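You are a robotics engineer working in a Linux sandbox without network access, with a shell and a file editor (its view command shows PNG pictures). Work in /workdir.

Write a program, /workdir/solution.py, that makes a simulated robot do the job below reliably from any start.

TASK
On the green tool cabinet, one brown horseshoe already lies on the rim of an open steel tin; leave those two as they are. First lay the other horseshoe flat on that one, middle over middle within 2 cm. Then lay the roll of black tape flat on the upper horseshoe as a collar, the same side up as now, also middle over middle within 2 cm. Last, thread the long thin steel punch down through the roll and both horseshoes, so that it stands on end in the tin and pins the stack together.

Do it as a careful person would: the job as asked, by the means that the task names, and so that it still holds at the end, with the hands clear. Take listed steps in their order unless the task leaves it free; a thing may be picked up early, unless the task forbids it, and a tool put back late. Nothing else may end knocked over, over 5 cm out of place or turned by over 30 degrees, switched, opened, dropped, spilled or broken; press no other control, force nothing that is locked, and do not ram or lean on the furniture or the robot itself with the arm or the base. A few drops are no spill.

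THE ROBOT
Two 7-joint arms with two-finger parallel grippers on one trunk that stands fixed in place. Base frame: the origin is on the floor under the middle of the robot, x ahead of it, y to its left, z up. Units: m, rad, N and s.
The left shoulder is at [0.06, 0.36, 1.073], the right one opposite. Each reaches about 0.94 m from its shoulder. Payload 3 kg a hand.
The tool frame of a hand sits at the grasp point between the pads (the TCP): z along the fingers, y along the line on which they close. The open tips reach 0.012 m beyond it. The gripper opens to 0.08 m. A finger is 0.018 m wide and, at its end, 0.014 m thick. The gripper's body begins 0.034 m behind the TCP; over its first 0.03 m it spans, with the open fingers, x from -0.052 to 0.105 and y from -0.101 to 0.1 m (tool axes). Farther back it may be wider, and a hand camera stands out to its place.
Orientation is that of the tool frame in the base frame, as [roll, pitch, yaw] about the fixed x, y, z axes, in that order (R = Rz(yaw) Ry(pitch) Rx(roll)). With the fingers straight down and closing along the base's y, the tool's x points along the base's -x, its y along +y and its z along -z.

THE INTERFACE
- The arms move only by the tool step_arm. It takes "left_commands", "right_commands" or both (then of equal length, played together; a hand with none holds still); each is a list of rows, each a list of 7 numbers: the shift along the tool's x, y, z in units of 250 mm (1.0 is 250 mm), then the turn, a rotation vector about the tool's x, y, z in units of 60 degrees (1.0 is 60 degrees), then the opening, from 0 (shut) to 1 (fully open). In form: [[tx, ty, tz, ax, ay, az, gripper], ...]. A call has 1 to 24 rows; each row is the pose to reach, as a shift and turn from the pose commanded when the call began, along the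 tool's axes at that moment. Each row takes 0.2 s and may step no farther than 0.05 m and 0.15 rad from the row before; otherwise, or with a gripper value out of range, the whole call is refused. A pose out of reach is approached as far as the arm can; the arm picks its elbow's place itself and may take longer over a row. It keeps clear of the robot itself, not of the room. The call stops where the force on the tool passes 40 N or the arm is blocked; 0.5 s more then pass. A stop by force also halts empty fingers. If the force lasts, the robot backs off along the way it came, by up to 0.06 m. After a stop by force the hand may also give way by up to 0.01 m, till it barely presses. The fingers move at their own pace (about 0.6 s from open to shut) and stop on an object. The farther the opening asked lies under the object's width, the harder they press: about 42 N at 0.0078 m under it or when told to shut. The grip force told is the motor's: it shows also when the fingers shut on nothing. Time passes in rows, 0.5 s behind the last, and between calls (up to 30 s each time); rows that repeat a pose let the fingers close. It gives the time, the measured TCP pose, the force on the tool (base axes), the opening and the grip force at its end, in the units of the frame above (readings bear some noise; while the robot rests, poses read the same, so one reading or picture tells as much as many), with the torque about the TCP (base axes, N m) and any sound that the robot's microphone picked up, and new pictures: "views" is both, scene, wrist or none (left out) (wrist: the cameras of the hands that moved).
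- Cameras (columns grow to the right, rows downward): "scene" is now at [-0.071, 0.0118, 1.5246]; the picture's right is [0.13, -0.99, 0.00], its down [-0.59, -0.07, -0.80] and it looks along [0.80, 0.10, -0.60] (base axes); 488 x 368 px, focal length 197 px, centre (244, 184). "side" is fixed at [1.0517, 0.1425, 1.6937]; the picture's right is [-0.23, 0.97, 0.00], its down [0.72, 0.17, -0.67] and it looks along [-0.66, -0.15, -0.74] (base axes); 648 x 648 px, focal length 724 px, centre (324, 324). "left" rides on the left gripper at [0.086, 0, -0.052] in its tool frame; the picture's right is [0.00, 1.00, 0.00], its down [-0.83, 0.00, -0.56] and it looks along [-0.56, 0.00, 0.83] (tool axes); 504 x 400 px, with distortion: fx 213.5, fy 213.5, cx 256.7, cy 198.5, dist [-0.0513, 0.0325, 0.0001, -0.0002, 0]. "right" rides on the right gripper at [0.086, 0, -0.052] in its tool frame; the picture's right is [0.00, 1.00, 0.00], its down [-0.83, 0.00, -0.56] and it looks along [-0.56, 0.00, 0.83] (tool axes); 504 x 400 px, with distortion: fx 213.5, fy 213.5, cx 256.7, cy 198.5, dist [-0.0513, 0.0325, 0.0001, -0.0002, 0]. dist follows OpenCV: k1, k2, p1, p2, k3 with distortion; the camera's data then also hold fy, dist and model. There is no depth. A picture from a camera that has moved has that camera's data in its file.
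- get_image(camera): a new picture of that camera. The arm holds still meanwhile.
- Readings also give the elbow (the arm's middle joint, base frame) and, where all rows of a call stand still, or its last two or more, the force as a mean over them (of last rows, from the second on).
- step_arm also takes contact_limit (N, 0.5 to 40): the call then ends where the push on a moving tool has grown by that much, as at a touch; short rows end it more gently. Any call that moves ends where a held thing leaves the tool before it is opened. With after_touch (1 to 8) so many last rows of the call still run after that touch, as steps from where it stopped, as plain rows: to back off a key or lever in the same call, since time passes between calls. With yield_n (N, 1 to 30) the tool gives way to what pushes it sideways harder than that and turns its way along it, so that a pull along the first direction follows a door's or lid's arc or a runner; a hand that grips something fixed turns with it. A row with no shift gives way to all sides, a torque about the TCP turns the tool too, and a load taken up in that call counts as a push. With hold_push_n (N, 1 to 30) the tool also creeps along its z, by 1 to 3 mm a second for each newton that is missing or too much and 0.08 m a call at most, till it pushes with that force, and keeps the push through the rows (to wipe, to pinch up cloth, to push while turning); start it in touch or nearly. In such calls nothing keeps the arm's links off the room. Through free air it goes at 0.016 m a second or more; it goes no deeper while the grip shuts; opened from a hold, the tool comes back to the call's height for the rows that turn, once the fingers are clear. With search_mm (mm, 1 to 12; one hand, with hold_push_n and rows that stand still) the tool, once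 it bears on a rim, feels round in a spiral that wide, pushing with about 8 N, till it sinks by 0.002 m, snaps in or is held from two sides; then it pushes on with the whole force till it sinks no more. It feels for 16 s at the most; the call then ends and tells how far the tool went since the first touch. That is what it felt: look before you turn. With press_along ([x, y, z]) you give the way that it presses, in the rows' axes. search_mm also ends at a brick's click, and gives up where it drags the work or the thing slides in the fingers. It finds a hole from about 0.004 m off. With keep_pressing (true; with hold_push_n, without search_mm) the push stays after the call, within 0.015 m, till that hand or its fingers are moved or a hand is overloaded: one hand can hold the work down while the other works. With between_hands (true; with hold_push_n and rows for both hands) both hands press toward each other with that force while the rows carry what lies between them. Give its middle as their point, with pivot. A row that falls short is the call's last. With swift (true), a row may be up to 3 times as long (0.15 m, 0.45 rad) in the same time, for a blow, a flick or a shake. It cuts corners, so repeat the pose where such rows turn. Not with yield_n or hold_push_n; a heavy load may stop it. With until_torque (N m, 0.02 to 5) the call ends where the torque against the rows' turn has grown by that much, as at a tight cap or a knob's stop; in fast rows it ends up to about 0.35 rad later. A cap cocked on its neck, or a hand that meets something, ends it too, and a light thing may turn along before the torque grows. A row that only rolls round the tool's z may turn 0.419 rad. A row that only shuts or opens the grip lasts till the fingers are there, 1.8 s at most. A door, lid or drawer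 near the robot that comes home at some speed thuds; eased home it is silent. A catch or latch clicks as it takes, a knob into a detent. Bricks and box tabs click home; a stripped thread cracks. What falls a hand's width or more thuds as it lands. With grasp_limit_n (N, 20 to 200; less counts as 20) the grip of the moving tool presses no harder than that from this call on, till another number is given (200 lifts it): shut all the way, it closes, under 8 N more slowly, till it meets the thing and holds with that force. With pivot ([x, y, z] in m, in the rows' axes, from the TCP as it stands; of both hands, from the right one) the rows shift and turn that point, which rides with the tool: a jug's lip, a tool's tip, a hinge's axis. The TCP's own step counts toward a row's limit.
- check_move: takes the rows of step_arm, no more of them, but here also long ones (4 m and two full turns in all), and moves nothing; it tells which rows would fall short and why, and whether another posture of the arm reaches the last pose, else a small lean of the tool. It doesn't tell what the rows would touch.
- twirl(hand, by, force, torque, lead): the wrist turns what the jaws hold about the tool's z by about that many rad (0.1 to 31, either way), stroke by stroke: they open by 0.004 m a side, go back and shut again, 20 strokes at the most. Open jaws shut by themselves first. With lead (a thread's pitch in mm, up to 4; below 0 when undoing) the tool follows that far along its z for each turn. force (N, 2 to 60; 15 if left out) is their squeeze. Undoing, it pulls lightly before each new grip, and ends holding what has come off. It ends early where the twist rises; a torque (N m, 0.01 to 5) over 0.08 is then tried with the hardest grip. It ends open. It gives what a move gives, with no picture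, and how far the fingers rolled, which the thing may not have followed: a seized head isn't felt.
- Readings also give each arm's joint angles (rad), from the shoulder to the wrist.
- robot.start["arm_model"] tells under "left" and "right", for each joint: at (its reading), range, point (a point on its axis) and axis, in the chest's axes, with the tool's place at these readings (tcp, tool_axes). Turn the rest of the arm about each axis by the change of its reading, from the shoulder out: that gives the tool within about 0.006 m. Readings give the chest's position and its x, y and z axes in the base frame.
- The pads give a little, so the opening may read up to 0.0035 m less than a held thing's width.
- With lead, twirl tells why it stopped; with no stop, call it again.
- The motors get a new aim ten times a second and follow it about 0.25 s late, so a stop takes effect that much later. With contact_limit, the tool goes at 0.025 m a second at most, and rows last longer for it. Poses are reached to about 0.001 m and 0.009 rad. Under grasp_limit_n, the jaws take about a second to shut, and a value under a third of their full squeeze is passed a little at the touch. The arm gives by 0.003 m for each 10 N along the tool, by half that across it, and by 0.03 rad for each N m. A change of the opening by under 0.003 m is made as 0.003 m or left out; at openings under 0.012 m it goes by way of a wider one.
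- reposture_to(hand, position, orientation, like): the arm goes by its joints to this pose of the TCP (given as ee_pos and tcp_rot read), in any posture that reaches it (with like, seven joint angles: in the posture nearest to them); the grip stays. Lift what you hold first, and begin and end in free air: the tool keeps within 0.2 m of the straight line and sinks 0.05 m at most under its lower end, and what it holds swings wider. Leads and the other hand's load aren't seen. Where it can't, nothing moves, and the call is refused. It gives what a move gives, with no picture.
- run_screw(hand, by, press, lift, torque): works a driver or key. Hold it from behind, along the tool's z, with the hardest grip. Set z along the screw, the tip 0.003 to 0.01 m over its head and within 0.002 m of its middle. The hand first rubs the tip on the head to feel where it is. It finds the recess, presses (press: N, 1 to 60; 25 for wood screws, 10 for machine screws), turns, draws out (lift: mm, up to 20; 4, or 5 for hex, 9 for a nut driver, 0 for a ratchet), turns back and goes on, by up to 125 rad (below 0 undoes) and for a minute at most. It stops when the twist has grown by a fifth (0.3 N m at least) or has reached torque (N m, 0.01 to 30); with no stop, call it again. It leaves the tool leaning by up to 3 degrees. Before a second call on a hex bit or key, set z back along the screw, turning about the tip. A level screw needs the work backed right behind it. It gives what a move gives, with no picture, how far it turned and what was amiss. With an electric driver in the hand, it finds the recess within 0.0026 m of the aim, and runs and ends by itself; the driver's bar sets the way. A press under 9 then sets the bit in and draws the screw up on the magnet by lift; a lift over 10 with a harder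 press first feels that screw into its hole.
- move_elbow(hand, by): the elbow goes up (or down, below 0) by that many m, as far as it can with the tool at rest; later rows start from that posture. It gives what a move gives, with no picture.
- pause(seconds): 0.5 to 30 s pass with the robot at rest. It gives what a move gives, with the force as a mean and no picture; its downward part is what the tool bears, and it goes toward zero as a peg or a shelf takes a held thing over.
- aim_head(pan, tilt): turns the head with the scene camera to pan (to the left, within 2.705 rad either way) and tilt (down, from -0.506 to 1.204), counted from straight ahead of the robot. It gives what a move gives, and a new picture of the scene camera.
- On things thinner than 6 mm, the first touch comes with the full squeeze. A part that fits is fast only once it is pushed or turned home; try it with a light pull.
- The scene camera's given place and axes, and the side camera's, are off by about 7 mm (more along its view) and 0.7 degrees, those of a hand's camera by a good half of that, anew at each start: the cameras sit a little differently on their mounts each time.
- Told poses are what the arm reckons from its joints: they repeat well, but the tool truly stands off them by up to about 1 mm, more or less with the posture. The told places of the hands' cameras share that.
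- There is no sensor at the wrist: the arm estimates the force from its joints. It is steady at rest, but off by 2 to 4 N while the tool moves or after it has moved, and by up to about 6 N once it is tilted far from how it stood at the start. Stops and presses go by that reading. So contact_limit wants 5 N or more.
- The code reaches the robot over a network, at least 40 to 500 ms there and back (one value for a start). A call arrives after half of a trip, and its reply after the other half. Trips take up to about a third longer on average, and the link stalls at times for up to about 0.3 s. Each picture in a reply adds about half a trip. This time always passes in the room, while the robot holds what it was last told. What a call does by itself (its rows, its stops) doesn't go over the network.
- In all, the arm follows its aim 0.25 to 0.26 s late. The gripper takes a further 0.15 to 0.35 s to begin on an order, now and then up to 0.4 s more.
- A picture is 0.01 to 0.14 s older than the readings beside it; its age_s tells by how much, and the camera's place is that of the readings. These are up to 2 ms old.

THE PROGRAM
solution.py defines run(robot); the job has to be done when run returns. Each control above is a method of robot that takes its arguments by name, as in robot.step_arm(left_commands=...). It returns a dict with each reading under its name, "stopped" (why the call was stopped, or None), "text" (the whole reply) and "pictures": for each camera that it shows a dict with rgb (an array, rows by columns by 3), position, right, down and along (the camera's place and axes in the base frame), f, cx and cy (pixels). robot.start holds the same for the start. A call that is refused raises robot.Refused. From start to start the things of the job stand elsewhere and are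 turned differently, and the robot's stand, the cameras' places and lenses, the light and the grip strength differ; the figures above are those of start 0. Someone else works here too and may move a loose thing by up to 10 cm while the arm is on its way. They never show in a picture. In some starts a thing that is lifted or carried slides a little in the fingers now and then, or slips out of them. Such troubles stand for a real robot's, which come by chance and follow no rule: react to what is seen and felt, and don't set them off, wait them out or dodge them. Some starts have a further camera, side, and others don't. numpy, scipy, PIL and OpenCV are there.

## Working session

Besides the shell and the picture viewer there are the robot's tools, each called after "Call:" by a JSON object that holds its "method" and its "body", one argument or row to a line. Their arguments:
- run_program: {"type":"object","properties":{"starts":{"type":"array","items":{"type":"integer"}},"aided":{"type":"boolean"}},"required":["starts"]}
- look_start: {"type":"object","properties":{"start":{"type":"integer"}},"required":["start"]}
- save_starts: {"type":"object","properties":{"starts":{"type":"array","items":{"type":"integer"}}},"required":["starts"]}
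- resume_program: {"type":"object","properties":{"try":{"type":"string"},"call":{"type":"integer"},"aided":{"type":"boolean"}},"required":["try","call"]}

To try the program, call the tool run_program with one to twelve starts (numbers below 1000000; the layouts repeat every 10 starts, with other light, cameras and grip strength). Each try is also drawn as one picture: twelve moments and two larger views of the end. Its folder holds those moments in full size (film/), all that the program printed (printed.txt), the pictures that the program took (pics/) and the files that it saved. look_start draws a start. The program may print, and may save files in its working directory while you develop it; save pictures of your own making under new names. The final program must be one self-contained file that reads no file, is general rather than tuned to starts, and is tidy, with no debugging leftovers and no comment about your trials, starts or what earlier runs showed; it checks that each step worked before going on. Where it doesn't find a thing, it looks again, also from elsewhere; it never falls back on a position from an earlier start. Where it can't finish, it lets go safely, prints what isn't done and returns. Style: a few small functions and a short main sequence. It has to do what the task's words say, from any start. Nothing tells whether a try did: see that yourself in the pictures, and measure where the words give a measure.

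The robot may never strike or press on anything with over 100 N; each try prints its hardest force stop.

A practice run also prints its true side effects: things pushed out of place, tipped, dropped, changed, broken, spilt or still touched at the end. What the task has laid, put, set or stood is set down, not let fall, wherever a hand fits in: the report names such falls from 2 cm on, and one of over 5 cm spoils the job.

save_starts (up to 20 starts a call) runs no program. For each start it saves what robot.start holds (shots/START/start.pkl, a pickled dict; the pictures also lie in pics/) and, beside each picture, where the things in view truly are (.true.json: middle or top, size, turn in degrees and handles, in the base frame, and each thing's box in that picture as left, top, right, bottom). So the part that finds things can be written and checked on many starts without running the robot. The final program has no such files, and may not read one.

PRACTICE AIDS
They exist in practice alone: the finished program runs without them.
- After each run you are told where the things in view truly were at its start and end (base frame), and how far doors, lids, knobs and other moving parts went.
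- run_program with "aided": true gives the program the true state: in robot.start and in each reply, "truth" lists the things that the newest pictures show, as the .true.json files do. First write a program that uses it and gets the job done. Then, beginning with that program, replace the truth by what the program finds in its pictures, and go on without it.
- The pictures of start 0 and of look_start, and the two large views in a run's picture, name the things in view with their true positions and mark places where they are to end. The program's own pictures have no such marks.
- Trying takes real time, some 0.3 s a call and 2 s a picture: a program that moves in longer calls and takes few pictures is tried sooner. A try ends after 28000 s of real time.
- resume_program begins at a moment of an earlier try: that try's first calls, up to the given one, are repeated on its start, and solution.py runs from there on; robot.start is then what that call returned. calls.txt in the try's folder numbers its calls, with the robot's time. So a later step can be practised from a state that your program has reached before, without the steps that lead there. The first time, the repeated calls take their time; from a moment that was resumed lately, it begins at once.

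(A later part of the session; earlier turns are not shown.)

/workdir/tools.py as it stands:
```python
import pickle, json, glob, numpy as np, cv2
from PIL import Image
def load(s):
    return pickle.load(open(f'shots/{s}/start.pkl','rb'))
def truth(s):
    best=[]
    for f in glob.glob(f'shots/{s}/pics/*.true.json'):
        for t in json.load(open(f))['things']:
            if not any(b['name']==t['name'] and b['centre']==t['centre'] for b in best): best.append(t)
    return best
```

View /workdir/pics/sides.png

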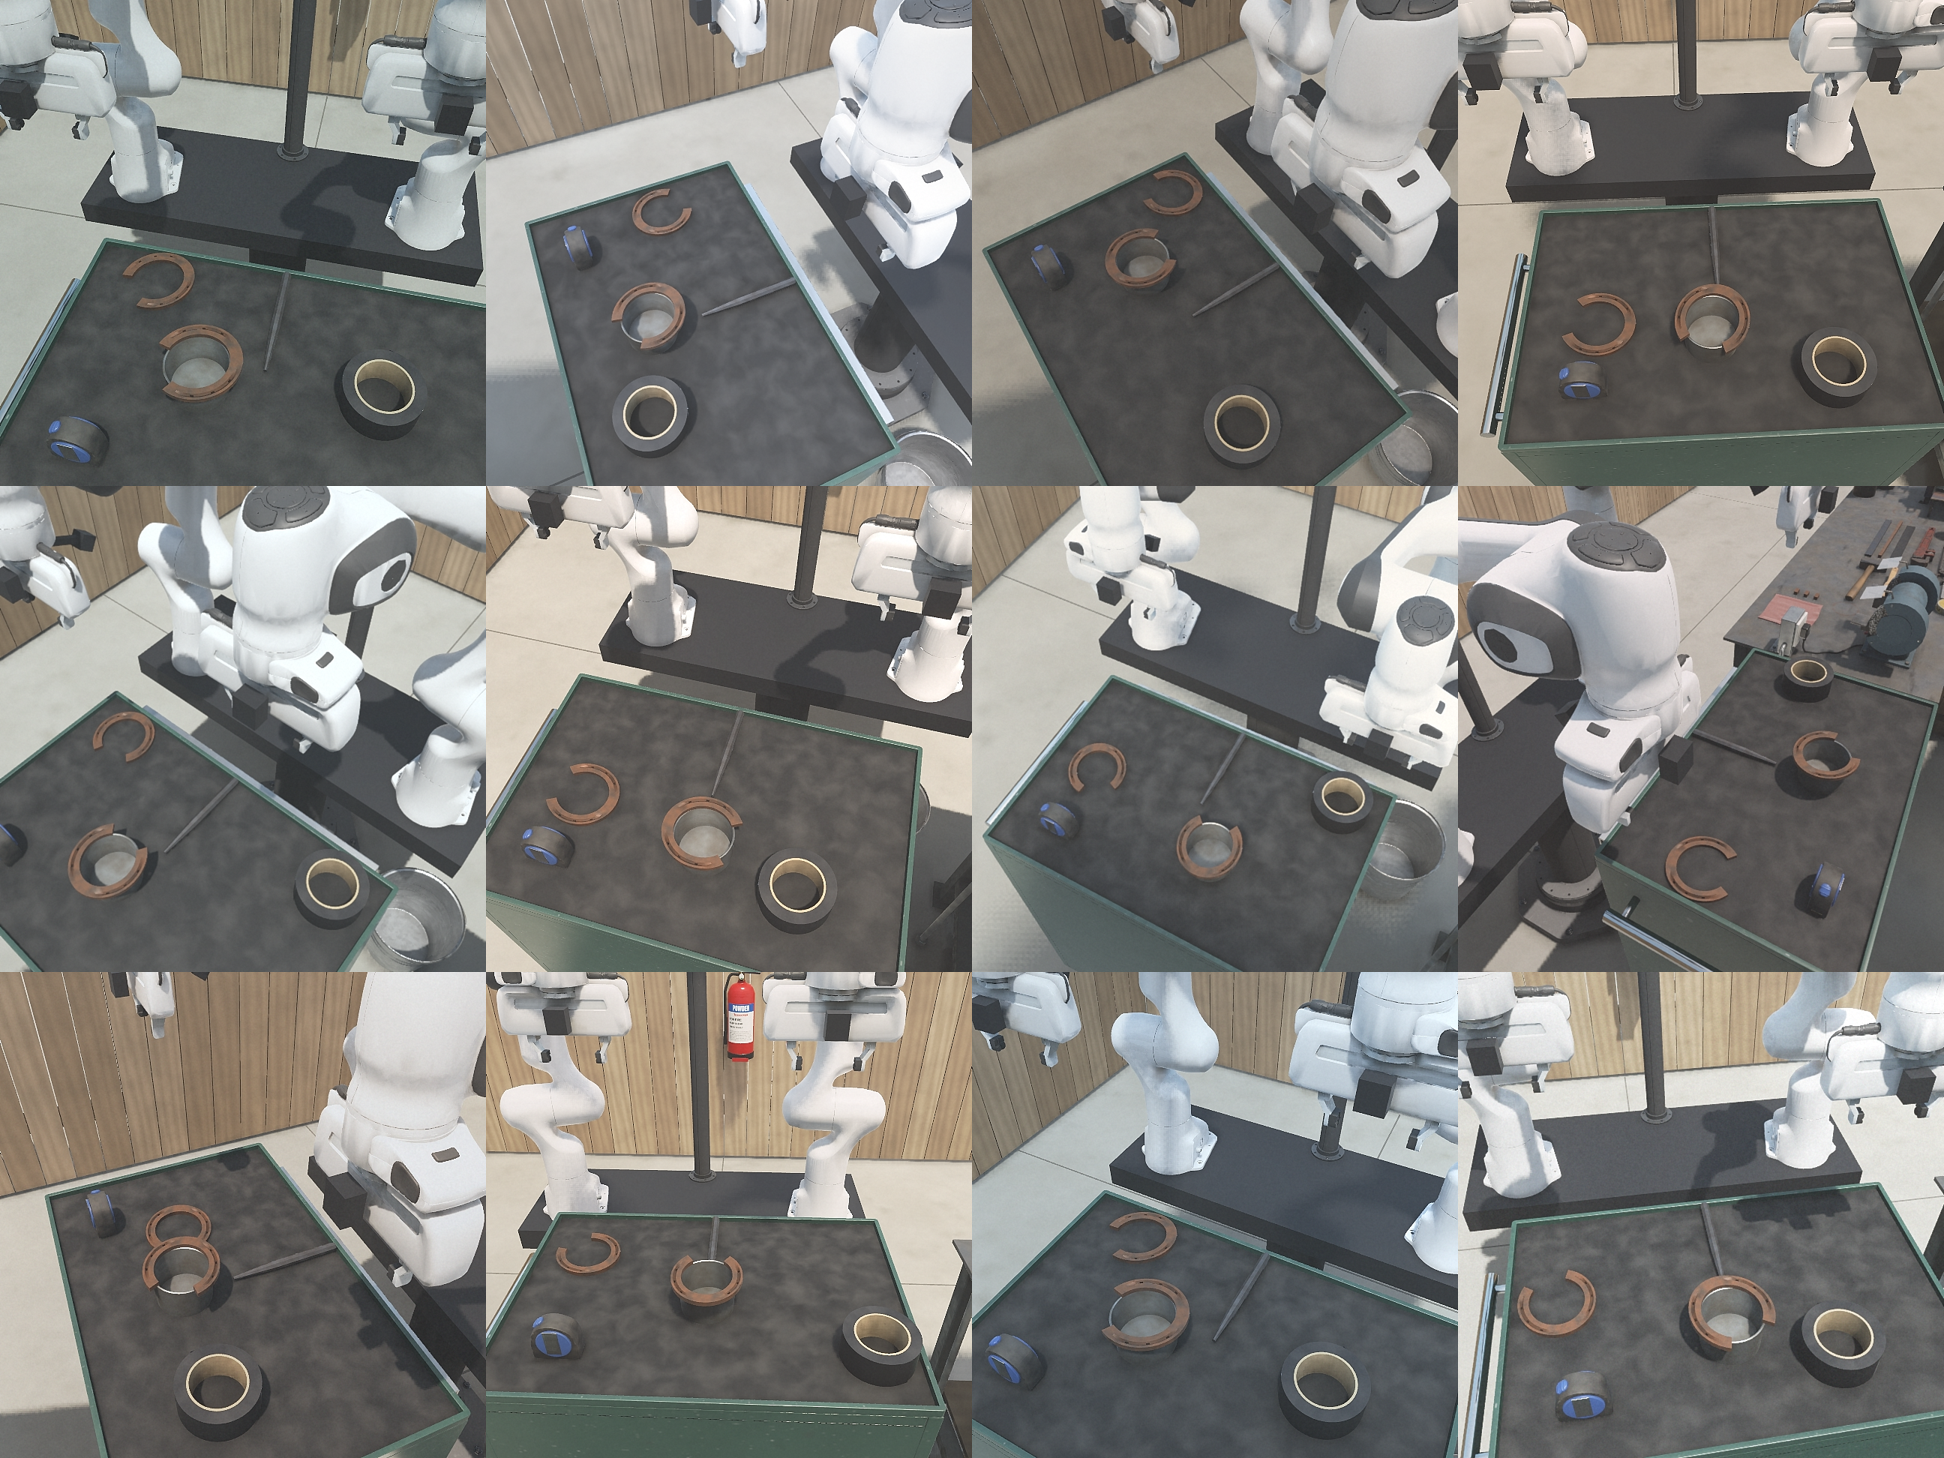

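```bash
cd /workdir; python3 -c "
from tools import *
for s in range(20):
    st=load(s); print(s, list(st['pictures']), st['left_ee_pos'], st['right_ee_pos'], st['head pan, tilt'], st['chest position'], [ (c,p['rgb'].shape,p['f']) for c,p in st['pictures'].items() if c in ('scene','side')])
    for t in sorted(truth(s),key=lambda t:t['name']): 
        if 'size' in t: print('   ',t['name'],t['centre'],t['size'],t['yaw'],t['tilt'],t['foot_top_z'])
        else: print('   ',t)
" 2>&1 | head -190; cat shots/1/pics/000_left.true.json
```

```text
0 ['scene', 'right', 'left', 'side'] [0.4624, 0.2516, 1.282] [0.5287, -0.2459, 1.2712] [0.126, 0.639] [-0.0001, -0.0001, 1.073] [('scene', (368, 488, 3), 197.2), ('side', (648, 648, 3), 723.8)]
    duct tape [0.658, 0.248, 0.984] [0.115, 0.115, 0.048] -96.0 0 [0.96, 1.008]
    horseshoe [0.516, -0.129, 0.964] [0.118, 0.114, 0.008] 40.0 0 [0.96, 0.968]
    horseshoe [0.686, -0.004, 1.024] [0.118, 0.114, 0.008] 22.0 0 [1.02, 1.028]
    hot punch [0.555, 0.08, 0.968] [0.016, 0.016, 0.19] -90.0 90 [0.957, 0.979]
    offcut tin [0.689, -0.011, 0.99] [0.096, 0.094, 0.06] 22.0 0 [0.96, 1.02]
    tape measure [0.819, -0.14, 0.993] [0.072, 0.032, 0.067] -90.0 1 [0.96, 1.027]
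1 ['scene', 'right', 'left', 'side'] [0.4635, 0.1445, 1.291] [0.497, -0.2191, 1.3332] [-0.079, 0.766] [0.0001, 0.0, 1.0729] [('scene', (368, 488, 3), 195.4), ('side', (648, 648, 3), 654.5)]
    duct tape [0.79, 0.171, 0.984] [0.115, 0.115, 0.048] -71.0 0 [0.96, 1.008]
    horseshoe [0.644, -0.228, 0.964] [0.118, 0.114, 0.008] -70.0 0 [0.96, 0.968]
    horseshoe [0.735, 0.019, 1.024] [0.118, 0.114, 0.008] 114.0 0 [1.02, 1.028]
    hot punch [0.555, 0.03, 0.968] [0.016, 0.016, 0.19] -90.0 90 [0.957, 0.979]
    offcut tin [0.742, 0.022, 0.99] [0.096, 0.094, 0.06] 114.0 0 [0.96, 1.02]
    {'name': 'top tool cabinet drawer', 'centre': [0.581, 0.03, 0.872], 'handles': [[0.418, 0.03, 0.912]], 'moves': 'slides', 'axis': [-1.0, 0.0, 0.0], 'now': 0.0, 'shut_open': [0.0, 0.375], 'box': [344, 244, 545, 566]}
2 ['scene', 'right', 'left', 'side'] [0.4947, 0.2239, 1.3275] [0.4719, -0.2659, 1.2523] [0.173, 0.752] [-0.0001, -0.0, 1.073] [('scene', (368, 488, 3), 238.5), ('side', (648, 648, 3), 692.0)]
    duct tape [0.642, 0.285, 0.984] [0.115, 0.115, 0.048] -124.0 0 [0.96, 1.008]
    horseshoe [0.479, -0.176, 0.964] [0.118, 0.114, 0.008] 43.0 0 [0.96, 0.968]
    horseshoe [0.634, -0.043, 1.024] [0.118, 0.114, 0.008] -96.0 0 [1.02, 1.028]
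    hot punch [0.505, 0.08, 0.968] [0.016, 0.016, 0.19] -90.0 90 [0.957, 0.979]
    offcut tin [0.626, -0.042, 0.99] [0.096, 0.094, 0.06] -96.0 0 [0.96, 1.02]
    tape measure [0.769, -0.14, 0.993] [0.072, 0.032, 0.067] -90.0 1 [0.96, 1.027]
3 ['scene', 'right', 'left', 'side'] [0.5188, 0.2417, 1.2925] [0.5505, -0.2589, 1.3202] [-0.154, 0.719] [0.0, 0.0001, 1.073] [('scene', (368, 488, 3), 238.6), ('side', (648, 648, 3), 708.0)]
    duct tape [0.812, 0.204, 0.984] [0.115, 0.115, 0.048] 168.0 0 [0.96, 1.008]
    horseshoe [0.709, -0.172, 0.964] [0.118, 0.114, 0.008] -15.0 0 [0.96, 0.968]
    horseshoe [0.734, 0.015, 1.024] [0.118, 0.114, 0.008] 70.0 0 [1.02, 1.028]
    hot punch [0.555, 0.03, 0.968] [0.016, 0.016, 0.19] -90.0 90 [0.957, 0.979]
    offcut tin [0.741, 0.013, 0.99] [0.096, 0.094, 0.06] 70.0 0 [0.96, 1.02]
    tape measure [0.819, -0.19, 0.993] [0.072, 0.032, 0.067] -90.0 1 [0.96, 1.027]
4 ['scene', 'right', 'left', 'side'] [0.4877, 0.2023, 1.316] [0.5145, -0.2047, 1.2933] [0.281, 0.833] [0.0002, -0.0001, 1.073] [('scene', (368, 488, 3), 219.0), ('side', (648, 648, 3), 722.6)]
    duct tape [0.479, 0.335, 0.984] [0.115, 0.115, 0.048] 49.0 0 [0.96, 1.008]
    horseshoe [0.467, -0.159, 0.964] [0.118, 0.114, 0.008] 106.0 0 [0.96, 0.968]
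    horseshoe [0.687, 0.044, 1.024] [0.118, 0.114, 0.008] -86.0 0 [1.02, 1.028]
    hot punch [0.505, 0.08, 0.968] [0.016, 0.016, 0.19] -90.0 90 [0.957, 0.979]
    offcut tin [0.679, 0.044, 0.99] [0.096, 0.094, 0.06] -86.0 0 [0.96, 1.02]
    tape measure [0.769, -0.14, 0.993] [0.072, 0.032, 0.067] -90.0 1 [0.96, 1.027]
5 ['scene', 'right', 'left', 'side'] [0.5309, 0.231, 1.3263] [0.4787, -0.2771, 1.319] [-0.171, 0.506] [-0.0001, 0.0, 1.0731] [('scene', (368, 488, 3), 186.1), ('side', (648, 648, 3), 728.7)]
    duct tape [0.78, 0.151, 0.984] [0.115, 0.115, 0.048] 28.0 0 [0.96, 1.008]
    horseshoe [0.705, -0.229, 0.964] [0.118, 0.114, 0.008] -8.0 0 [0.96, 0.968]
    horseshoe [0.744, -0.012, 1.024] [0.118, 0.114, 0.008] 172.0 0 [1.02, 1.028]
    hot punch [0.555, -0.02, 0.968] [0.016, 0.016, 0.19] -90.0 90 [0.957, 0.979]
    offcut tin [0.745, -0.004, 0.99] [0.096, 0.094, 0.06] 172.0 0 [0.96, 1.02]
6 ['scene', 'right', 'left', 'side'] [0.5309, 0.3637, 1.275] [0.4664, -0.1343, 1.3018] [0.084, 0.757] [0.0002, -0.0001, 1.0729] [('scene', (368, 488, 3), 188.7), ('side', (648, 648, 3), 890.2)]
    duct tape [0.476, 0.326, 0.984] [0.115, 0.115, 0.048] -32.0 0 [0.96, 1.008]
    horseshoe [0.621, -0.152, 0.964] [0.118, 0.114, 0.008] 123.0 0 [0.96, 0.968]
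    horseshoe [0.7, 0.151, 1.024] [0.118, 0.114, 0.008] -80.0 0 [1.02, 1.028]
    hot punch [0.505, 0.08, 0.968] [0.016, 0.016, 0.19] -90.0 90 [0.957, 0.979]
    offcut tin [0.693, 0.15, 0.99] [0.096, 0.094, 0.06] -80.0 0 [0.96, 1.02]
    tape measure [0.769, -0.14, 0.993] [0.072, 0.032, 0.067] -90.0 1 [0.96, 1.027]
7 ['scene', 'right', 'left', 'side'] [0.5522, 0.3418, 1.3214] [0.5946, -0.2667, 1.2648] [0.248, 0.822] [0.0, 0.0, 1.073] [('scene', (368, 488, 3), 186.8), ('side', (648, 648, 3), 627.2)]
    duct tape [0.62, 0.345, 0.984] [0.115, 0.115, 0.048] 77.0 0 [0.96, 1.008]
    horseshoe [0.62, -0.192, 0.964] [0.118, 0.114, 0.008] 103.0 0 [0.96, 0.968]
    horseshoe [0.733, 0.092, 1.024] [0.118, 0.114, 0.008] 141.0 0 [1.02, 1.028]
    hot punch [0.555, 0.08, 0.968] [0.016, 0.016, 0.19] -90.0 90 [0.957, 0.979]
    offcut tin [0.738, 0.098, 0.99] [0.096, 0.094, 0.06] 141.0 0 [0.96, 1.02]
    tape measure [0.819, -0.14, 0.993] [0.072, 0.032, 0.067] -90.0 1 [0.96, 1.027]
8 ['scene', 'right', 'left', 'side'] [0.5444, 0.2731, 1.2586] [0.6157, -0.2844, 1.2873] [-0.077, 0.709] [0.0, -0.0, 1.0731] [('scene', (368, 488, 3), 244.5), ('side', (648, 648, 3), 706.4)]
    duct tape [0.697, 0.218, 0.984] [0.115, 0.115, 0.048] 17.0 0 [0.96, 1.008]
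    horseshoe [0.645, -0.127, 0.964] [0.118, 0.114, 0.008] 161.0 0 [0.96, 0.968]
    horseshoe [0.679, 0.018, 1.024] [0.118, 0.114, 0.008] 149.0 0 [1.02, 1.028]
    hot punch [0.505, 0.03, 0.968] [0.016, 0.016, 0.19] -90.0 90 [0.957, 0.979]
    offcut tin [0.683, 0.025, 0.99] [0.096, 0.094, 0.06] 149.0 0 [0.96, 1.02]
    tape measure [0.769, -0.19, 0.993] [0.072, 0.032, 0.067] -90.0 1 [0.96, 1.027]
9 ['scene', 'right', 'left', 'side'] [0.5165, 0.2609, 1.3349] [0.4618, -0.1492, 1.3241] [0.058, 0.675] [0.0001, 0.0002, 1.0731] [('scene', (368, 488, 3), 235.7), ('side', (648, 648, 3), 674.9)]
    duct tape [0.759, 0.347, 0.984] [0.115, 0.115, 0.048] 123.0 0 [0.96, 1.008]
    horseshoe [0.538, -0.154, 0.964] [0.118, 0.114, 0.008] -46.0 0 [0.96, 0.968]
    horseshoe [0.668, 0.08, 1.024] [0.118, 0.114, 0.008] -90.0 0 [1.02, 1.028]
    hot punch [0.505, 0.08, 0.968] [0.016, 0.016, 0.19] -90.0 90 [0.957, 0.979]
    offcut tin [0.66, 0.08, 0.99] [0.096, 0.094, 0.06] -90.0 0 [0.96, 1.02]
10 ['scene', 'right', 'left', 'side'] [0.5182, 0.2113, 1.3032] [0.5515, -0.2703, 1.2977] [-0.028, 0.792] [0.0, -0.0, 1.073] [('scene', (368, 488, 3), 192.7), ('side', (648, 648, 3), 735.6)]
    duct tape [0.658, 0.248, 0.984] [0.115, 0.115, 0.048] -96.0 0 [0.96, 1.008]
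    horseshoe [0.516, -0.129, 0.964] [0.118, 0.114, 0.008] 40.0 0 [0.96, 0.968]
    horseshoe [0.686, -0.004, 1.024] [0.118, 0.114, 0.008] 23.0 0 [1.02, 1.028]
    hot punch [0.555, 0.08, 0.968] [0.016, 0.016, 0.19] -90.0 90 [0.957, 0.979]
    offcut tin [0.689, -0.011, 0.99] [0.096, 0.094, 0.06] 22.0 0 [0.96, 1.02]
    tape measure [0.819, -0.14, 0.993] [0.072, 0.032, 0.067] -90.0 1 [0.96, 1.027]
11 ['scene', 'right', 'left', 'side'] [0.6131, 0.2532, 1.2476] [0.5229, -0.251, 1.2802] [-0.087, 0.503] [-0.0001, -0.0001, 1.073] [('scene', (368, 488, 3), 232.4), ('side', (648, 648, 3), 766.3)]
    duct tape [0.79, 0.171, 0.984] [0.115, 0.115, 0.048] -71.0 0 [0.96, 1.008]
    horseshoe [0.644, -0.228, 0.964] [0.118, 0.114, 0.008] -70.0 0 [0.96, 0.968]
    horseshoe [0.735, 0.019, 1.024] [0.118, 0.114, 0.008] 114.0 0 [1.02, 1.028]
    hot punch [0.555, 0.03, 0.968] [0.016, 0.016, 0.19] -90.0 90 [0.957, 0.979]
    offcut tin [0.742, 0.022, 0.99] [0.096, 0.094, 0.06] 114.0 0 [0.96, 1.02]
    tape measure [0.819, -0.19, 0.993] [0.072, 0.032, 0.067] -90.0 1 [0.96, 1.027]
    {'name': 'top tool cabinet drawer', 'centre': [0.581, 0.03, 0.872], 'handles': [[0.418, 0.03, 0.912]], 'moves': 'slides', 'axis': [-1.0, 0.0, 0.0], 'now': 0.0, 'shut_open': [0.0, 0.375]}
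12 ['scene', 'right', 'left', 'side'] [0.5524, 0.2507, 1.2488] [0.4789, -0.2048, 1.3085] [0.115, 0.874] [0.0001, -0.0002, 1.073] [('scene', (368, 488, 3), 201.1), ('side', (648, 648, 3), 733.4)]
    duct tape [0.642, 0.285, 0.984] [0.115, 0.115, 0.048] -124.0 0 [0.96, 1.008]
    horseshoe [0.479, -0.176, 0.964] [0.118, 0.114, 0.008] 43.0 0 [0.96, 0.968]
    horseshoe [0.634, -0.043, 1.024] [0.118, 0.114, 0.008] -95.0 0 [1.02, 1.028]
    hot punch [0.505, 0.08, 0.968] [0.016, 0.016, 0.19] -90.0 90 [0.957, 0.979]
    offcut tin [0.626, -0.042, 0.99] [0.096, 0.094, 0.06] -96.0 0 [0.96, 1.02]
    tape measure [0.769, -0.14, 0.993] [0.072, 0.032, 0.067] -90.0 1 [0.96, 1.027]
    {'name': 'top tool cabinet drawer', 'centre': [0.531, 0.08, 0.872], 'handles': [[0.368, 0.08, 0.912]], 'moves': 'slides', 'axis': [-1.0, 0.0, 0.0], 'now': 0.0, 'shut_open': [0.0, 0.375], 'box': [255, 253, 566, 508]}
13 ['scene', 'right', 'left', 'side'] [0.4697, 0.2271, 1.2976] [0.5324, -0.2503, 1.2848] [-0.07, 0.625] [-0.0001, 0.0, 1.073] [('scene', (368, 488, 3), 240.5), ('side', (648, 648, 3), 675.9)]
    duct tape [0.812, 0.204, 0.984] [0.115, 0.115, 0.048] 168.0 0 [0.96, 1.008]
    horseshoe [0.709, -0.172, 0.964] [0.118, 0.114, 0.008] -15.0 0 [0.96, 0.968]
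    horseshoe [0.734, 0.015, 1.024] [0.118, 0.114, 0.008] 70.0 0 [1.02, 1.028]
    hot punch [0.555, 0.03, 0.968] [0.016, 0.016, 0.19] -90.0 90 [0.957, 0.979]
    offcut tin [0.741, 0.013, 0.99] [0.096, 0.094, 0.06] 70.0 0 [0.96, 1.02]
    tape measure [0.819, -0.19, 0.993] [0.072, 0.032, 0.067] -90.0 1 [0.96, 1.027]
14 ['scene', 'right', 'left', 'side'] [0.6064, 0.3025, 1.3124] [0.5341, -0.154, 1.3007] [0.051, 0.648] [0.0001, 0.0, 1.073] [('scene', (368, 488, 3), 206.9), ('side', (648, 648, 3), 712.0)]
    duct tape [0.479, 0.335, 0.984] [0.115, 0.115, 0.048] 49.0 0 [0.96, 1.008]
    horseshoe [0.467, -0.159, 0.964] [0.118, 0.114, 0.008] 106.0 0 [0.96, 0.968]
    horseshoe [0.687, 0.044, 1.024] [0.118, 0.114, 0.008] -86.0 0 [1.02, 1.028]
    hot punch [0.505, 0.08, 0.968] [0.016, 0.016, 0.19] -90.0 90 [0.957, 0.979]
    offcut tin [0.679, 0.044, 0.99] [0.096, 0.094, 0.06] -86.0 0 [0.96, 1.02]
    tape measure [0.769, -0.14, 0.993] [0.072, 0.032, 0.067] -90.0 1 [0.96, 1.027]
15 ['scene', 'right', 'left', 'side'] [0.5007, 0.1588, 1.2629] [0.6038, -0.3513, 1.2853] [-0.237, 0.709] [-0.0001, -0.0002, 1.0731] [('scene', (368, 488, 3), 196.8), ('side', (648, 648, 3), 756.9)]
    duct tape [0.78, 0.151, 0.984] [0.115, 0.115, 0.048] 28.0 0 [0.96, 1.008]
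    horseshoe [0.705, -0.229, 0.964] [0.118, 0.114, 0.008] -8.0 0 [0.96, 0.968]
    horseshoe [0.744, -0.012, 1.024] [0.118, 0.114, 0.008] 172.0 0 [1.02, 1.028]
    hot punch [0.555, -0.02, 0.968] [0.016, 0.016, 0.19] -90.0 90 [0.957, 0.979]
    offcut tin [0.745, -0.004, 0.99] [0.096, 0.094, 0.06] 172.0 0 [0.96, 1.02]
    tape measure [0.819, -0.24, 0.993] [0.072, 0.032, 0.067] -90.0 1 [0.96, 1.027]
    {'name': 'top tool cabinet drawer', 'centre': [0.581, -0.02, 0.872], 'handles': [[0.418, -0.02, 0.912]], 'moves': 'slides', 'axis': [-1.0, 0.0, 0.0], 'now': 0.0, 'shut_open': [0.0, 0.375], 'box': [257, 229, 609, 431]}
16 ['scene', 'right', 'left', 'side'] [0.509, 0.3089, 1.3354] [0.5655, -0.1143, 1.2971] [0.276, 0.745] [0.0002, -0.0001, 1.0728] [('scene', (368, 488, 3), 213.9), ('side', (648, 648, 3), 890.2)]
    duct tape [0.476, 0.326, 0.984] [0.115, 0.115, 0.048] -32.0 0 [0.96, 1.008]
    horseshoe [0.621, -0.152, 0.964] [0.118, 0.114, 0.008] 123.0 0 [0.96, 0.968]
    horseshoe [0.701, 0.151, 1.024] [0.118, 0.114, 0.008] -80.0 0 [1.02, 1.028]
    hot punch [0.505, 0.08, 0.968] [0.016, 0.016, 0.19] -90.0 90 [0.957, 0.979]
    offcut tin [0.693, 0.15, 0.99] [0.096, 0.094, 0.06] -80.0 0 [0.96, 1.02]
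    tape measure [0.769, -0.14, 0.993] [0.072, 0.032, 0.067] -90.0 1 [0.96, 1.027]
17 ['scene', 'right', 'left', 'side'] [0.6153, 0.2551, 1.2636] [0.4869, -0.2047, 1.2624] [0.223, 0.496] [0.0, -0.0001, 1.073] [('scene', (368, 488, 3), 199.7), ('side', (648, 648, 3), 890.2)]
    duct tape [0.62, 0.345, 0.984] [0.115, 0.115, 0.048] 77.0 0 [0.96, 1.008]
    horseshoe [0.62, -0.192, 0.964] [0.118, 0.114, 0.008] 103.0 0 [0.96, 0.968]
    horseshoe [0.733, 0.092, 1.024] [0.118, 0.114, 0.008] 141.0 0 [1.02, 1.028]
    hot punch [0.555, 0.08, 0.968] [0.016, 0.016, 0.19] -90.0 90 [0.957, 0.979]
    offcut tin [0.738, 0.098, 0.99] [0.096, 0.094, 0.06] 141.0 0 [0.96, 1.02]
    tape measure [0.819, -0.14, 0.993] [0.072, 0.032, 0.067] -90.0 1 [0.96, 1.027]
    {'name': 'top tool cabinet drawer', 'centre': [0.581, 0.08, 0.872], 'handles': [[0.418, 0.08, 0.912]], 'moves': 'slides', 'axis': [-1.0, 0.0, 0.0], 'now': 0.0, 'shut_open': [0.0, 0.375], 'box': [206, 213, 336, 505]}
18 ['scene', 'right', 'left', 'side'] [0.5946, 0.2484, 1.319] [0.4581, -0.16, 1.3003] [-0.038, 0.796] [-0.0, -0.0001, 1.0728] [('scene', (368, 488, 3), 217.7), ('side', (648, 648, 3), 705.1)]
    duct tape [0.697, 0.218, 0.984] [0.115, 0.115, 0.048] 17.0 0 [0.96, 1.008]
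    horseshoe [0.645, -0.127, 0.964] [0.118, 0.114, 0.008] 161.0 0 [0.96, 0.968]
    horseshoe [0.679, 0.018, 1.024] [0.118, 0.114, 0.008] 149.0 0 [1.02, 1.028]
    hot punch [0.505, 0.03, 0.968] [0.016, 0.016, 0.19] -90.0 90 [0.957, 0.979]
    offcut tin [0.683, 0.025, 0.99] [0.096, 0.094, 0.06] 149.0 0 [0.96, 1.02]
    tape measure [0.769, -0.19, 0.993] [0.072, 0.032, 0.067] -90.0 1 [0.96, 1.027]
19 ['scene', 'right', 'left', 'side'] [0.5873, 0.3768, 1.2609] [0.5137, -0.1473, 1.252] [0.072, 0.778] [-0.0001, -0.0, 1.0729] [('scene', (368, 488, 3), 211.8), ('side', (648, 648, 3), 659.2)]
    duct tape [0.759, 0.347, 0.984] [0.115, 0.115, 0.048] 123.0 0 [0.96, 1.008]
    horseshoe [0.538, -0.154, 0.964] [0.118, 0.114, 0.008] -46.0 0 [0.96, 0.968]
    horseshoe [0.668, 0.08, 1.024] [0.118, 0.114, 0.008] -90.0 0 [1.02, 1.028]
    hot punch [0.505, 0.08, 0.968] [0.016, 0.016, 0.19] -90.0 90 [0.957, 0.979]
    offcut tin [0.66, 0.08, 0.99] [0.096, 0.094, 0.06] -90.0 0 [0.96, 1.02]
    tape measure [0.769, -0.14, 0.993] [0.072, 0.032, 0.067] -90.0 1 [0.96, 1.027]
    {'name': 'top tool cabinet drawer', 'centre': [0.531, 0.08, 0.872], 'handles': [[0.368, 0.08, 0.912]], 'moves': 'slides', 'axis': [-1.0, 0.0, 0.0], 'now': 0.0, 'shut_open': [0.0, 0.375]}
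{"time_s": 0.0, "things": [{"name": "horseshoe", "centre": [0.644, -0.228, 0.964], "size": [0.118, 0.114, 0.008], "yaw": -70.0, "tilt": 0, "foot_top_z": [0.96, 0.968], "box": [56, 176, 118, 223]}, {"name": "horseshoe", "centre": [0.735, 0.019, 1.024], "size": [0.118, 0.114, 0.008], "yaw": 114.0, "tilt": 0, "foot_top_z": [1.02, 1.028], "box": [174, 231, 229, 271]}, {"name": "duct tape", "centre": [0.79, 0.171, 0.984], "size": [0.115, 0.115, 0.048], "yaw": -71.0, "tilt": 0, "foot_top_z": [0.96, 1.008], "box": [244, 230, 292, 276]}, {"name": "hot punch", "centre": [0.555, 0.03, 0.968], "size": [0.016, 0.016, 0.19], "yaw": -90.0, "tilt": 90, "foot_top_z": [0.957, 0.979], "box": [185, 115, 206, 206]}, {"name": "offcut tin", "centre": [0.742, 0.022, 0.99], "size": [0.096, 0.094, 0.06], "yaw": 114.0, "tilt": 0, "foot_top_z": [0.96, 1.02], "box": [183, 219, 226, 265]}, {"name": "top tool cabinet drawer", "centre": [0.581, 0.03, 0.872], "handles": [[0.418, 0.03, 0.912]], "moves": "slides", "axis": [-1.0, 0.0, 0.0], "now": 0.0, "shut_open": [0.0, 0.375], "box": [26, 81, 363, 107]}]}
```

```bash
cd /workdir; python3 -c "
from tools import *
a=Image.fromarray(load(3)['pictures']['side']['rgb']).crop((100,250,600,600)).resize((1500,1050),Image.BICUBIC); a.save('pics/z1.png')
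ims=[]
for s in (0,3,4,6,8,9):
  for c in ('left','right','scene'): ims.append(Image.fromarray(load(s)['pictures'][c]['rgb']))
W=Image.new('RGB',(504*3,400*6))
for i,m in enumerate(ims): W.paste(m,(i%3*504,i//3*400))
W.crop((0,0,1512,1200)).save('pics/w1.png');W.crop((0,1200,1512,2400)).save('pics/w2.png')
"
```

```text
(no output)
```

View /workdir/pics/z1.png

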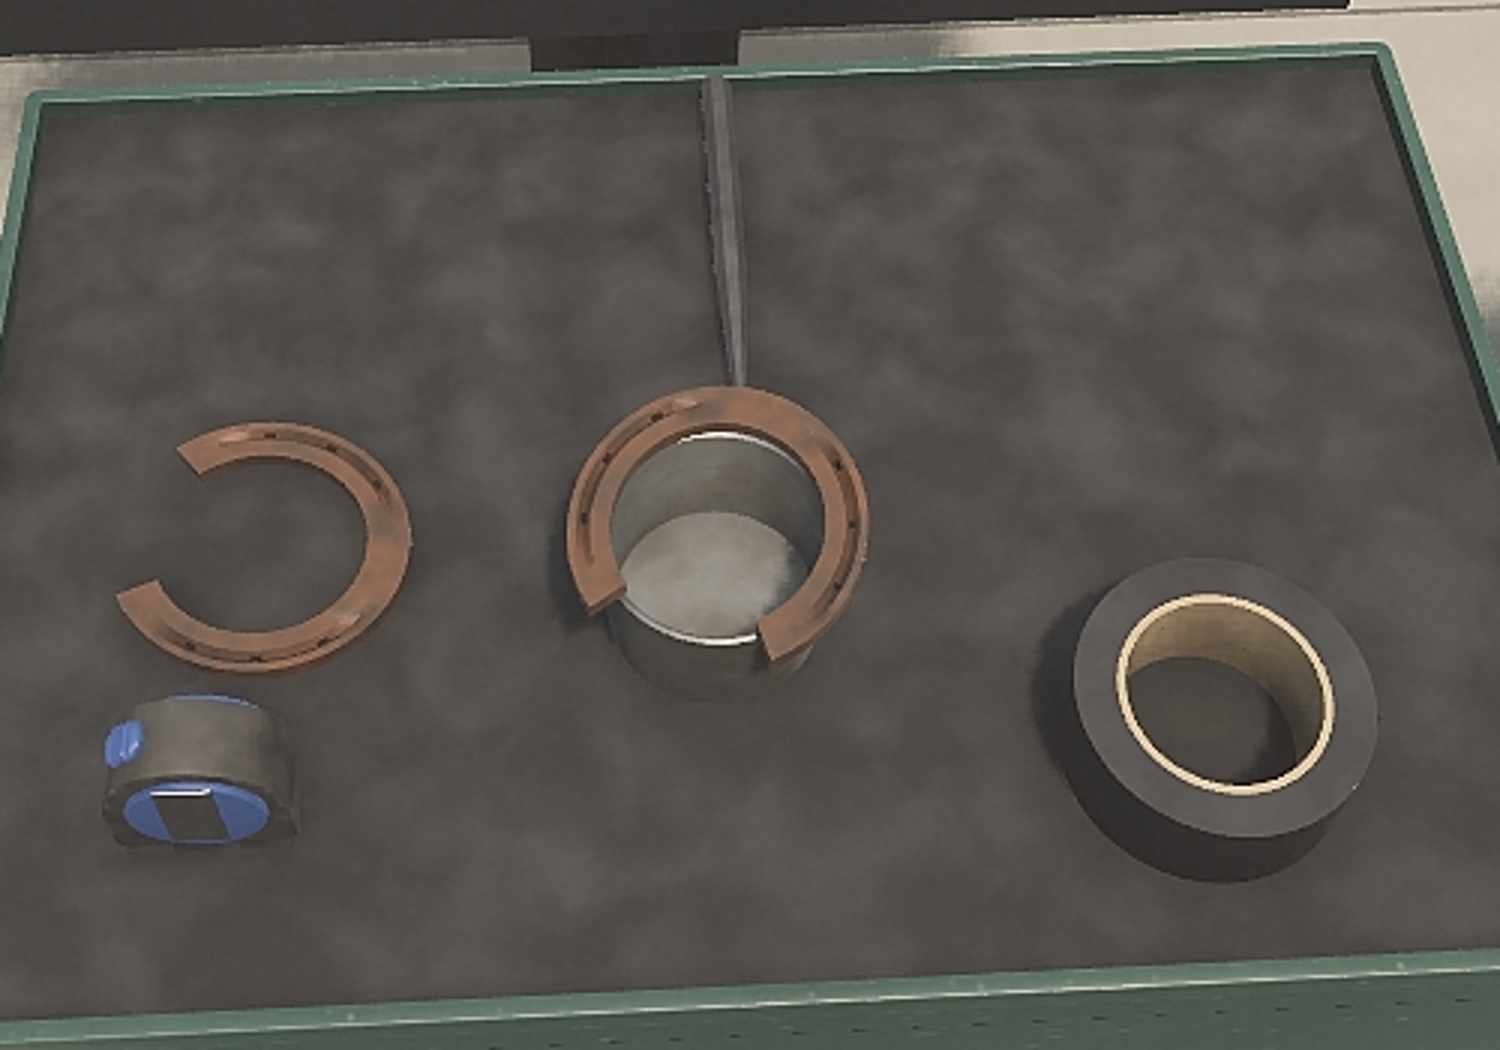

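View /workdir/pics/w1.png

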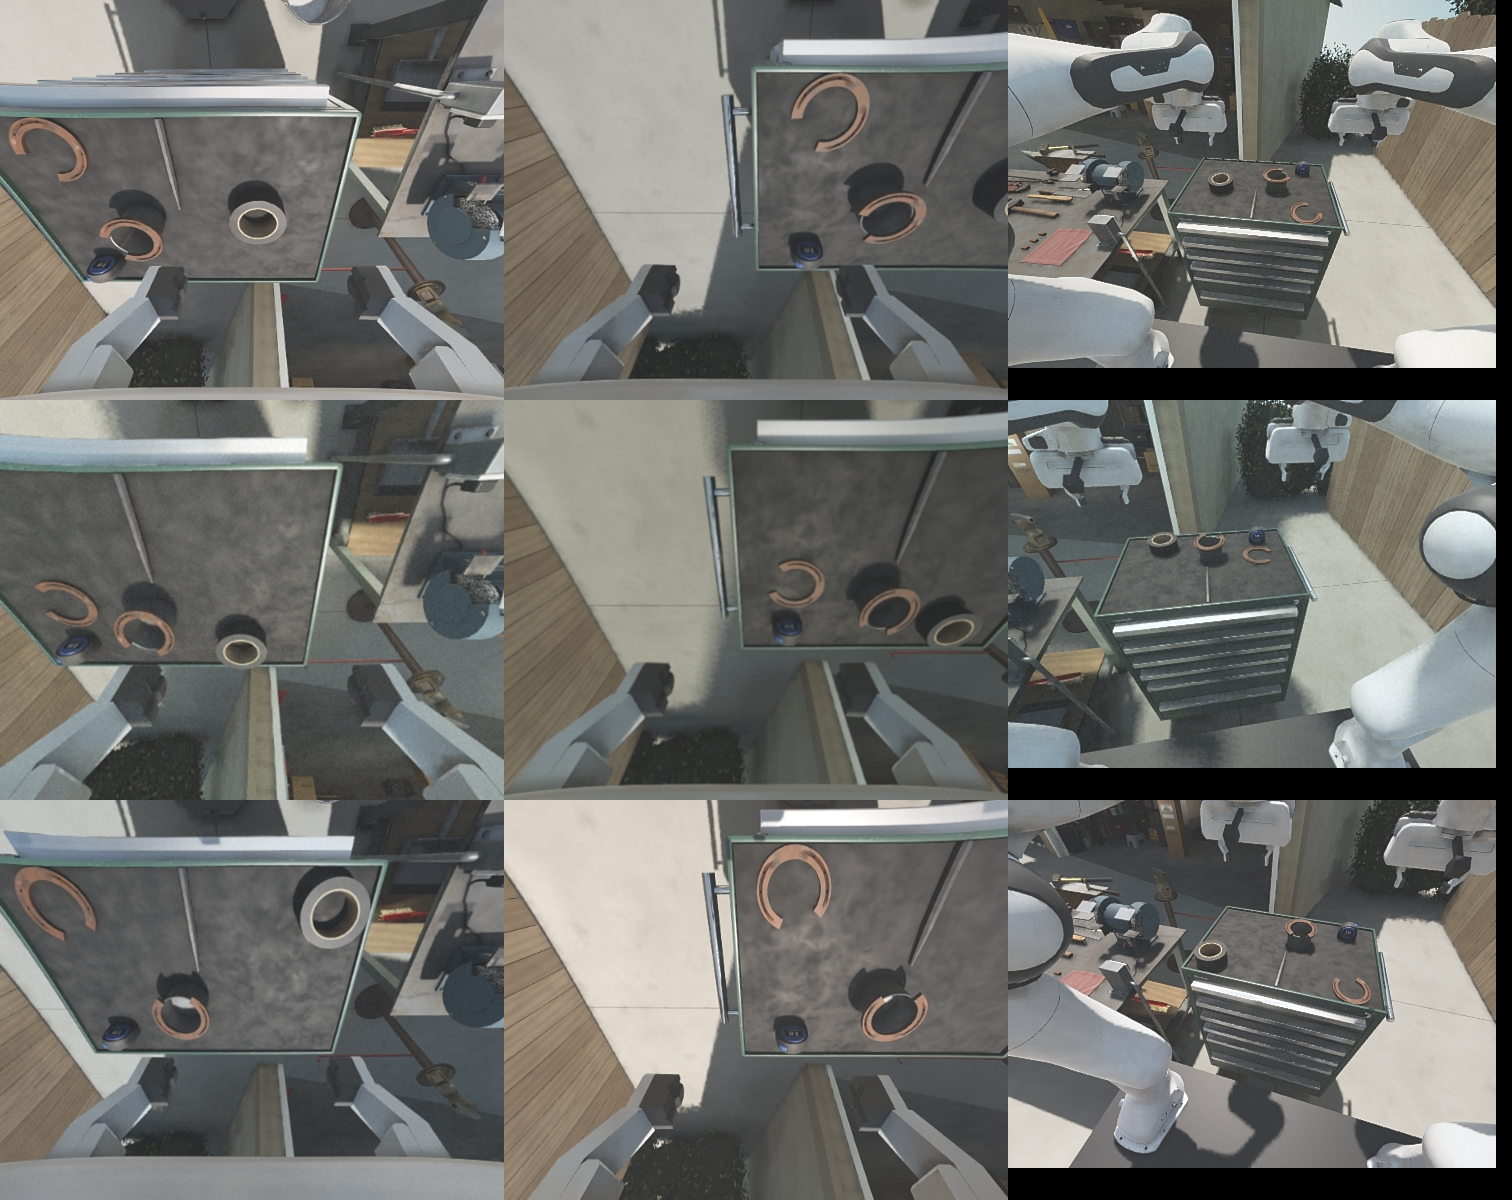

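```bash
cd /workdir; cat > solution.py <<'E'
import numpy as np
from scipy.spatial.transform import Rotation as Rot
SH={'left':np.array([.06,.36,1.073]),'right':np.array([.06,-.36,1.073])}
UP=np.array([0,0,1.])
class B:
    def __init__(s,robot):
        s.r=robot; s.st=robot.start; s.open={'left':1.,'right':1.}
    def pose(s,h):
        return np.array(s.st[h+'_ee_pos']),Rot.from_euler('xyz',s.st[h+'_tcp_rot'])
    def log(s,h,tag):
        t=s.st; print(tag,'t',t['clock'],t[h+'_ee_pos'],t[h+'_tcp_rot'],'F',t[h+'_wrist_force'],'T',t[h+'_torque'],'w',t[h+'_width'],t[h+'_grasp_force'],'q',t[h+'_joint angles'],t['stopped'])
        extra=[l for l in t['text'].split('\n') if not l.startswith(('left_','right_','clock','chest','head'))]
        if extra: print('    ',extra)
    def go(s,h,p,R=None,w=None,step=.03,turn=.12,tag='go',**kw):
        if w is not None: s.open[h]=w/.08
        while True:
            p0,R0=s.pose(h); R=R0 if R is None else R
            d=R0.inv().apply(p-p0); a=(R0.inv()*R).as_rotvec()
            n=int(max(np.linalg.norm(d)/step,np.linalg.norm(a)/turn))+1
            rows=[[*(d*k/n/.25),*(a*k/n/(np.pi/3)),s.open[h]] for k in range(1,min(n,24)+1)]
            s.st=s.r.step_arm(**{h+'_commands':rows},**kw)
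            if n<=24 or s.st['stopped']: break
        s.log(h,tag)
    def grip(s,h,w,**kw):
        s.open[h]=w/.08
        s.st=s.r.step_arm(**{h+'_commands':[[0,0,0,0,0,0,s.open[h]]]*3},**kw); s.log(h,'grip')
    def look(s,c):
        r=s.r.get_image(camera=c)
        print('  look',c,[(t['name'],t['centre'],t.get('yaw'),t.get('tilt')) for t in r.get('truth',[]) if 'size' in t])
        return r
def frame(y,z):
    y=np.array(y,float);z=np.array(z,float);y/=np.linalg.norm(y);z/=np.linalg.norm(z)
    return Rot.from_matrix(np.c_[np.cross(y,z),y,z])
def hd(a): return np.array([np.cos(a),np.sin(a),0])
def run(robot):
    b=B(robot); T=robot.start['truth']; print(T)
    if isinstance(T,dict): T=T['things']
    get=lambda n:sorted([t for t in T if t['name']==n],key=lambda t:t['centre'][2])
    shoe,base=get('horseshoe')[0],get('horseshoe')[-1]
    tape=np.array(get('duct tape')[0]['centre']); punch=np.array(get('hot punch')[0]['centre']); tin=np.array(get('offcut tin')[0]['centre'])
    print(robot.check_move(right_commands=[[0,0,.4,0,0,0,1],[-2,0,.4,0,0,0,1],[0,0,.4,0,0,2.5,1],[0,0,.4,0,0,-2.5,1]]))
    h='right'
    toe=hd(np.radians(shoe['yaw']+90)); c=np.array(shoe['centre'])-.0065*toe
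    g=c+.053*toe; R=frame(toe,-UP)
    b.go(h,np.r_[c[:2],1.12],R,w=.08); b.look(h)
    b.go(h,np.r_[g[:2],1.04],R,w=.046); b.look(h)
    b.go(h,np.r_[g[:2],.982],R)
    b.go(h,np.r_[g[:2],.965],R,step=.001,contact_limit=6,tag='touch')
    zt=b.pose(h)[0][2]
    b.go(h,np.r_[g[:2],zt+.002],R); b.look(h)
    b.grip(h,0); b.look(h)
    b.go(h,np.r_[g[:2],1.09],R,step=.02); b.look(h); b.look('side')
    u=SH[h]-tin; u[2]=0; u/=np.linalg.norm(u)
    R=frame(u,-UP); g=tin+.053*u
    b.go(h,np.r_[g[:2],1.09],R); b.look(h); b.look('left')
    b.go(h,np.r_[g[:2],zt+.068+.008],R); b.look(h)
    b.go(h,np.r_[g[:2],zt+.06],R,step=.001,contact_limit=5,tag='touch')
    b.grip(h,.04)
    b.go(h,np.r_[g[:2],1.10],R); b.look(h)
    b.go(h,np.array([.52,-.22,1.2]),frame([0,1,0],-UP),w=.08); b.look(h)
    h='left'
    u=SH[h]-tape; u[2]=0; u/=np.linalg.norm(u)
    R=frame(u,-UP); g=tape+.048*u
    b.go(h,np.r_[tape[:2],1.15],R); b.look(h)
    b.go(h,np.r_[g[:2],1.05],R,w=.05); b.look(h)
    b.go(h,np.r_[g[:2],.99],R,step=.015)
    b.grip(h,0); b.look(h)
    b.go(h,np.r_[g[:2],1.11],R,step=.02); b.look(h)
    u=SH[h]-tin; u[2]=0; u/=np.linalg.norm(u)
    R=frame(u,-UP); g=tin+.048*u
    b.go(h,np.r_[g[:2],1.11],R); b.look(h); b.look('right')
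    b.go(h,np.r_[g[:2],.99+.076+.008],R); b.look(h)
    b.go(h,np.r_[g[:2],.99+.07],R,step=.001,contact_limit=5,tag='touch')
    b.grip(h,.04)
    b.go(h,np.r_[g[:2],1.14],R); b.look(h); b.look('right')
    th=np.radians(35); d=np.array([1.,0,0])
    g=punch-.065*d
    b.go(h,np.r_[g[:2],1.2],frame([1,0,0],-UP))
    R=frame([0,-1,0],np.sin(th)*d-np.cos(th)*UP)
    b.go(h,np.r_[g[:2]+[.05,0],1.15],frame([0,-1,0],-UP),w=.08); b.look(h)
    b.go(h,np.r_[g[:2],1.05],R,w=.045); b.look(h)
    b.go(h,np.r_[g[:2],.985],R); b.look('side')
    b.go(h,np.r_[g[:2],.968],R,step=.001,contact_limit=6,tag='touch')
    zt=b.pose(h)[0][2]
    b.go(h,np.r_[g[:2],zt+.002],R)
    b.grip(h,0); b.look(h)
    tip=R.inv().apply(punch+.095*d-b.pose(h)[0])
    b.go(h,np.r_[g[:2]-[.02,0],1.0],R,step=.01); b.look(h)
    b.go(h,np.r_[g[:2]-[.03,0],1.2],R,step=.02); b.look(h); b.look('right'); b.look('side')
    lean=np.radians(8); e=th-lean
    R2=frame(np.cross(u,UP),-np.cos(e)*u-np.sin(e)*UP)
    print('x of R2',R2.as_matrix()[:,0])
    mid=frame([1,0,0],-UP)
    b.go(h,np.array([.48,.15,1.29]),mid)
    end=np.r_[tin[:2],0]+.005*u-R2.apply(tip)
    b.go(h,end+UP*1.11+.1*u,R2); b.look(h); b.look('right')
    b.go(h,end+UP*1.11,R2); b.look(h); b.look('right');b.look('side');b.look('scene')
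    b.go(h,end+UP*.975,R2,step=.005,contact_limit=8); b.look(h); b.look('right');b.look('side')
    b.go(h,end+UP*.955,R2,step=.001,contact_limit=5,tag='touch')
    b.grip(h,.05); b.look('right')
    p,R=b.pose(h)
    b.go(h,p-R.apply([0,0,.08])+.02*UP,R); b.look(h); b.look('right')
E
```

```text
(no output)
```

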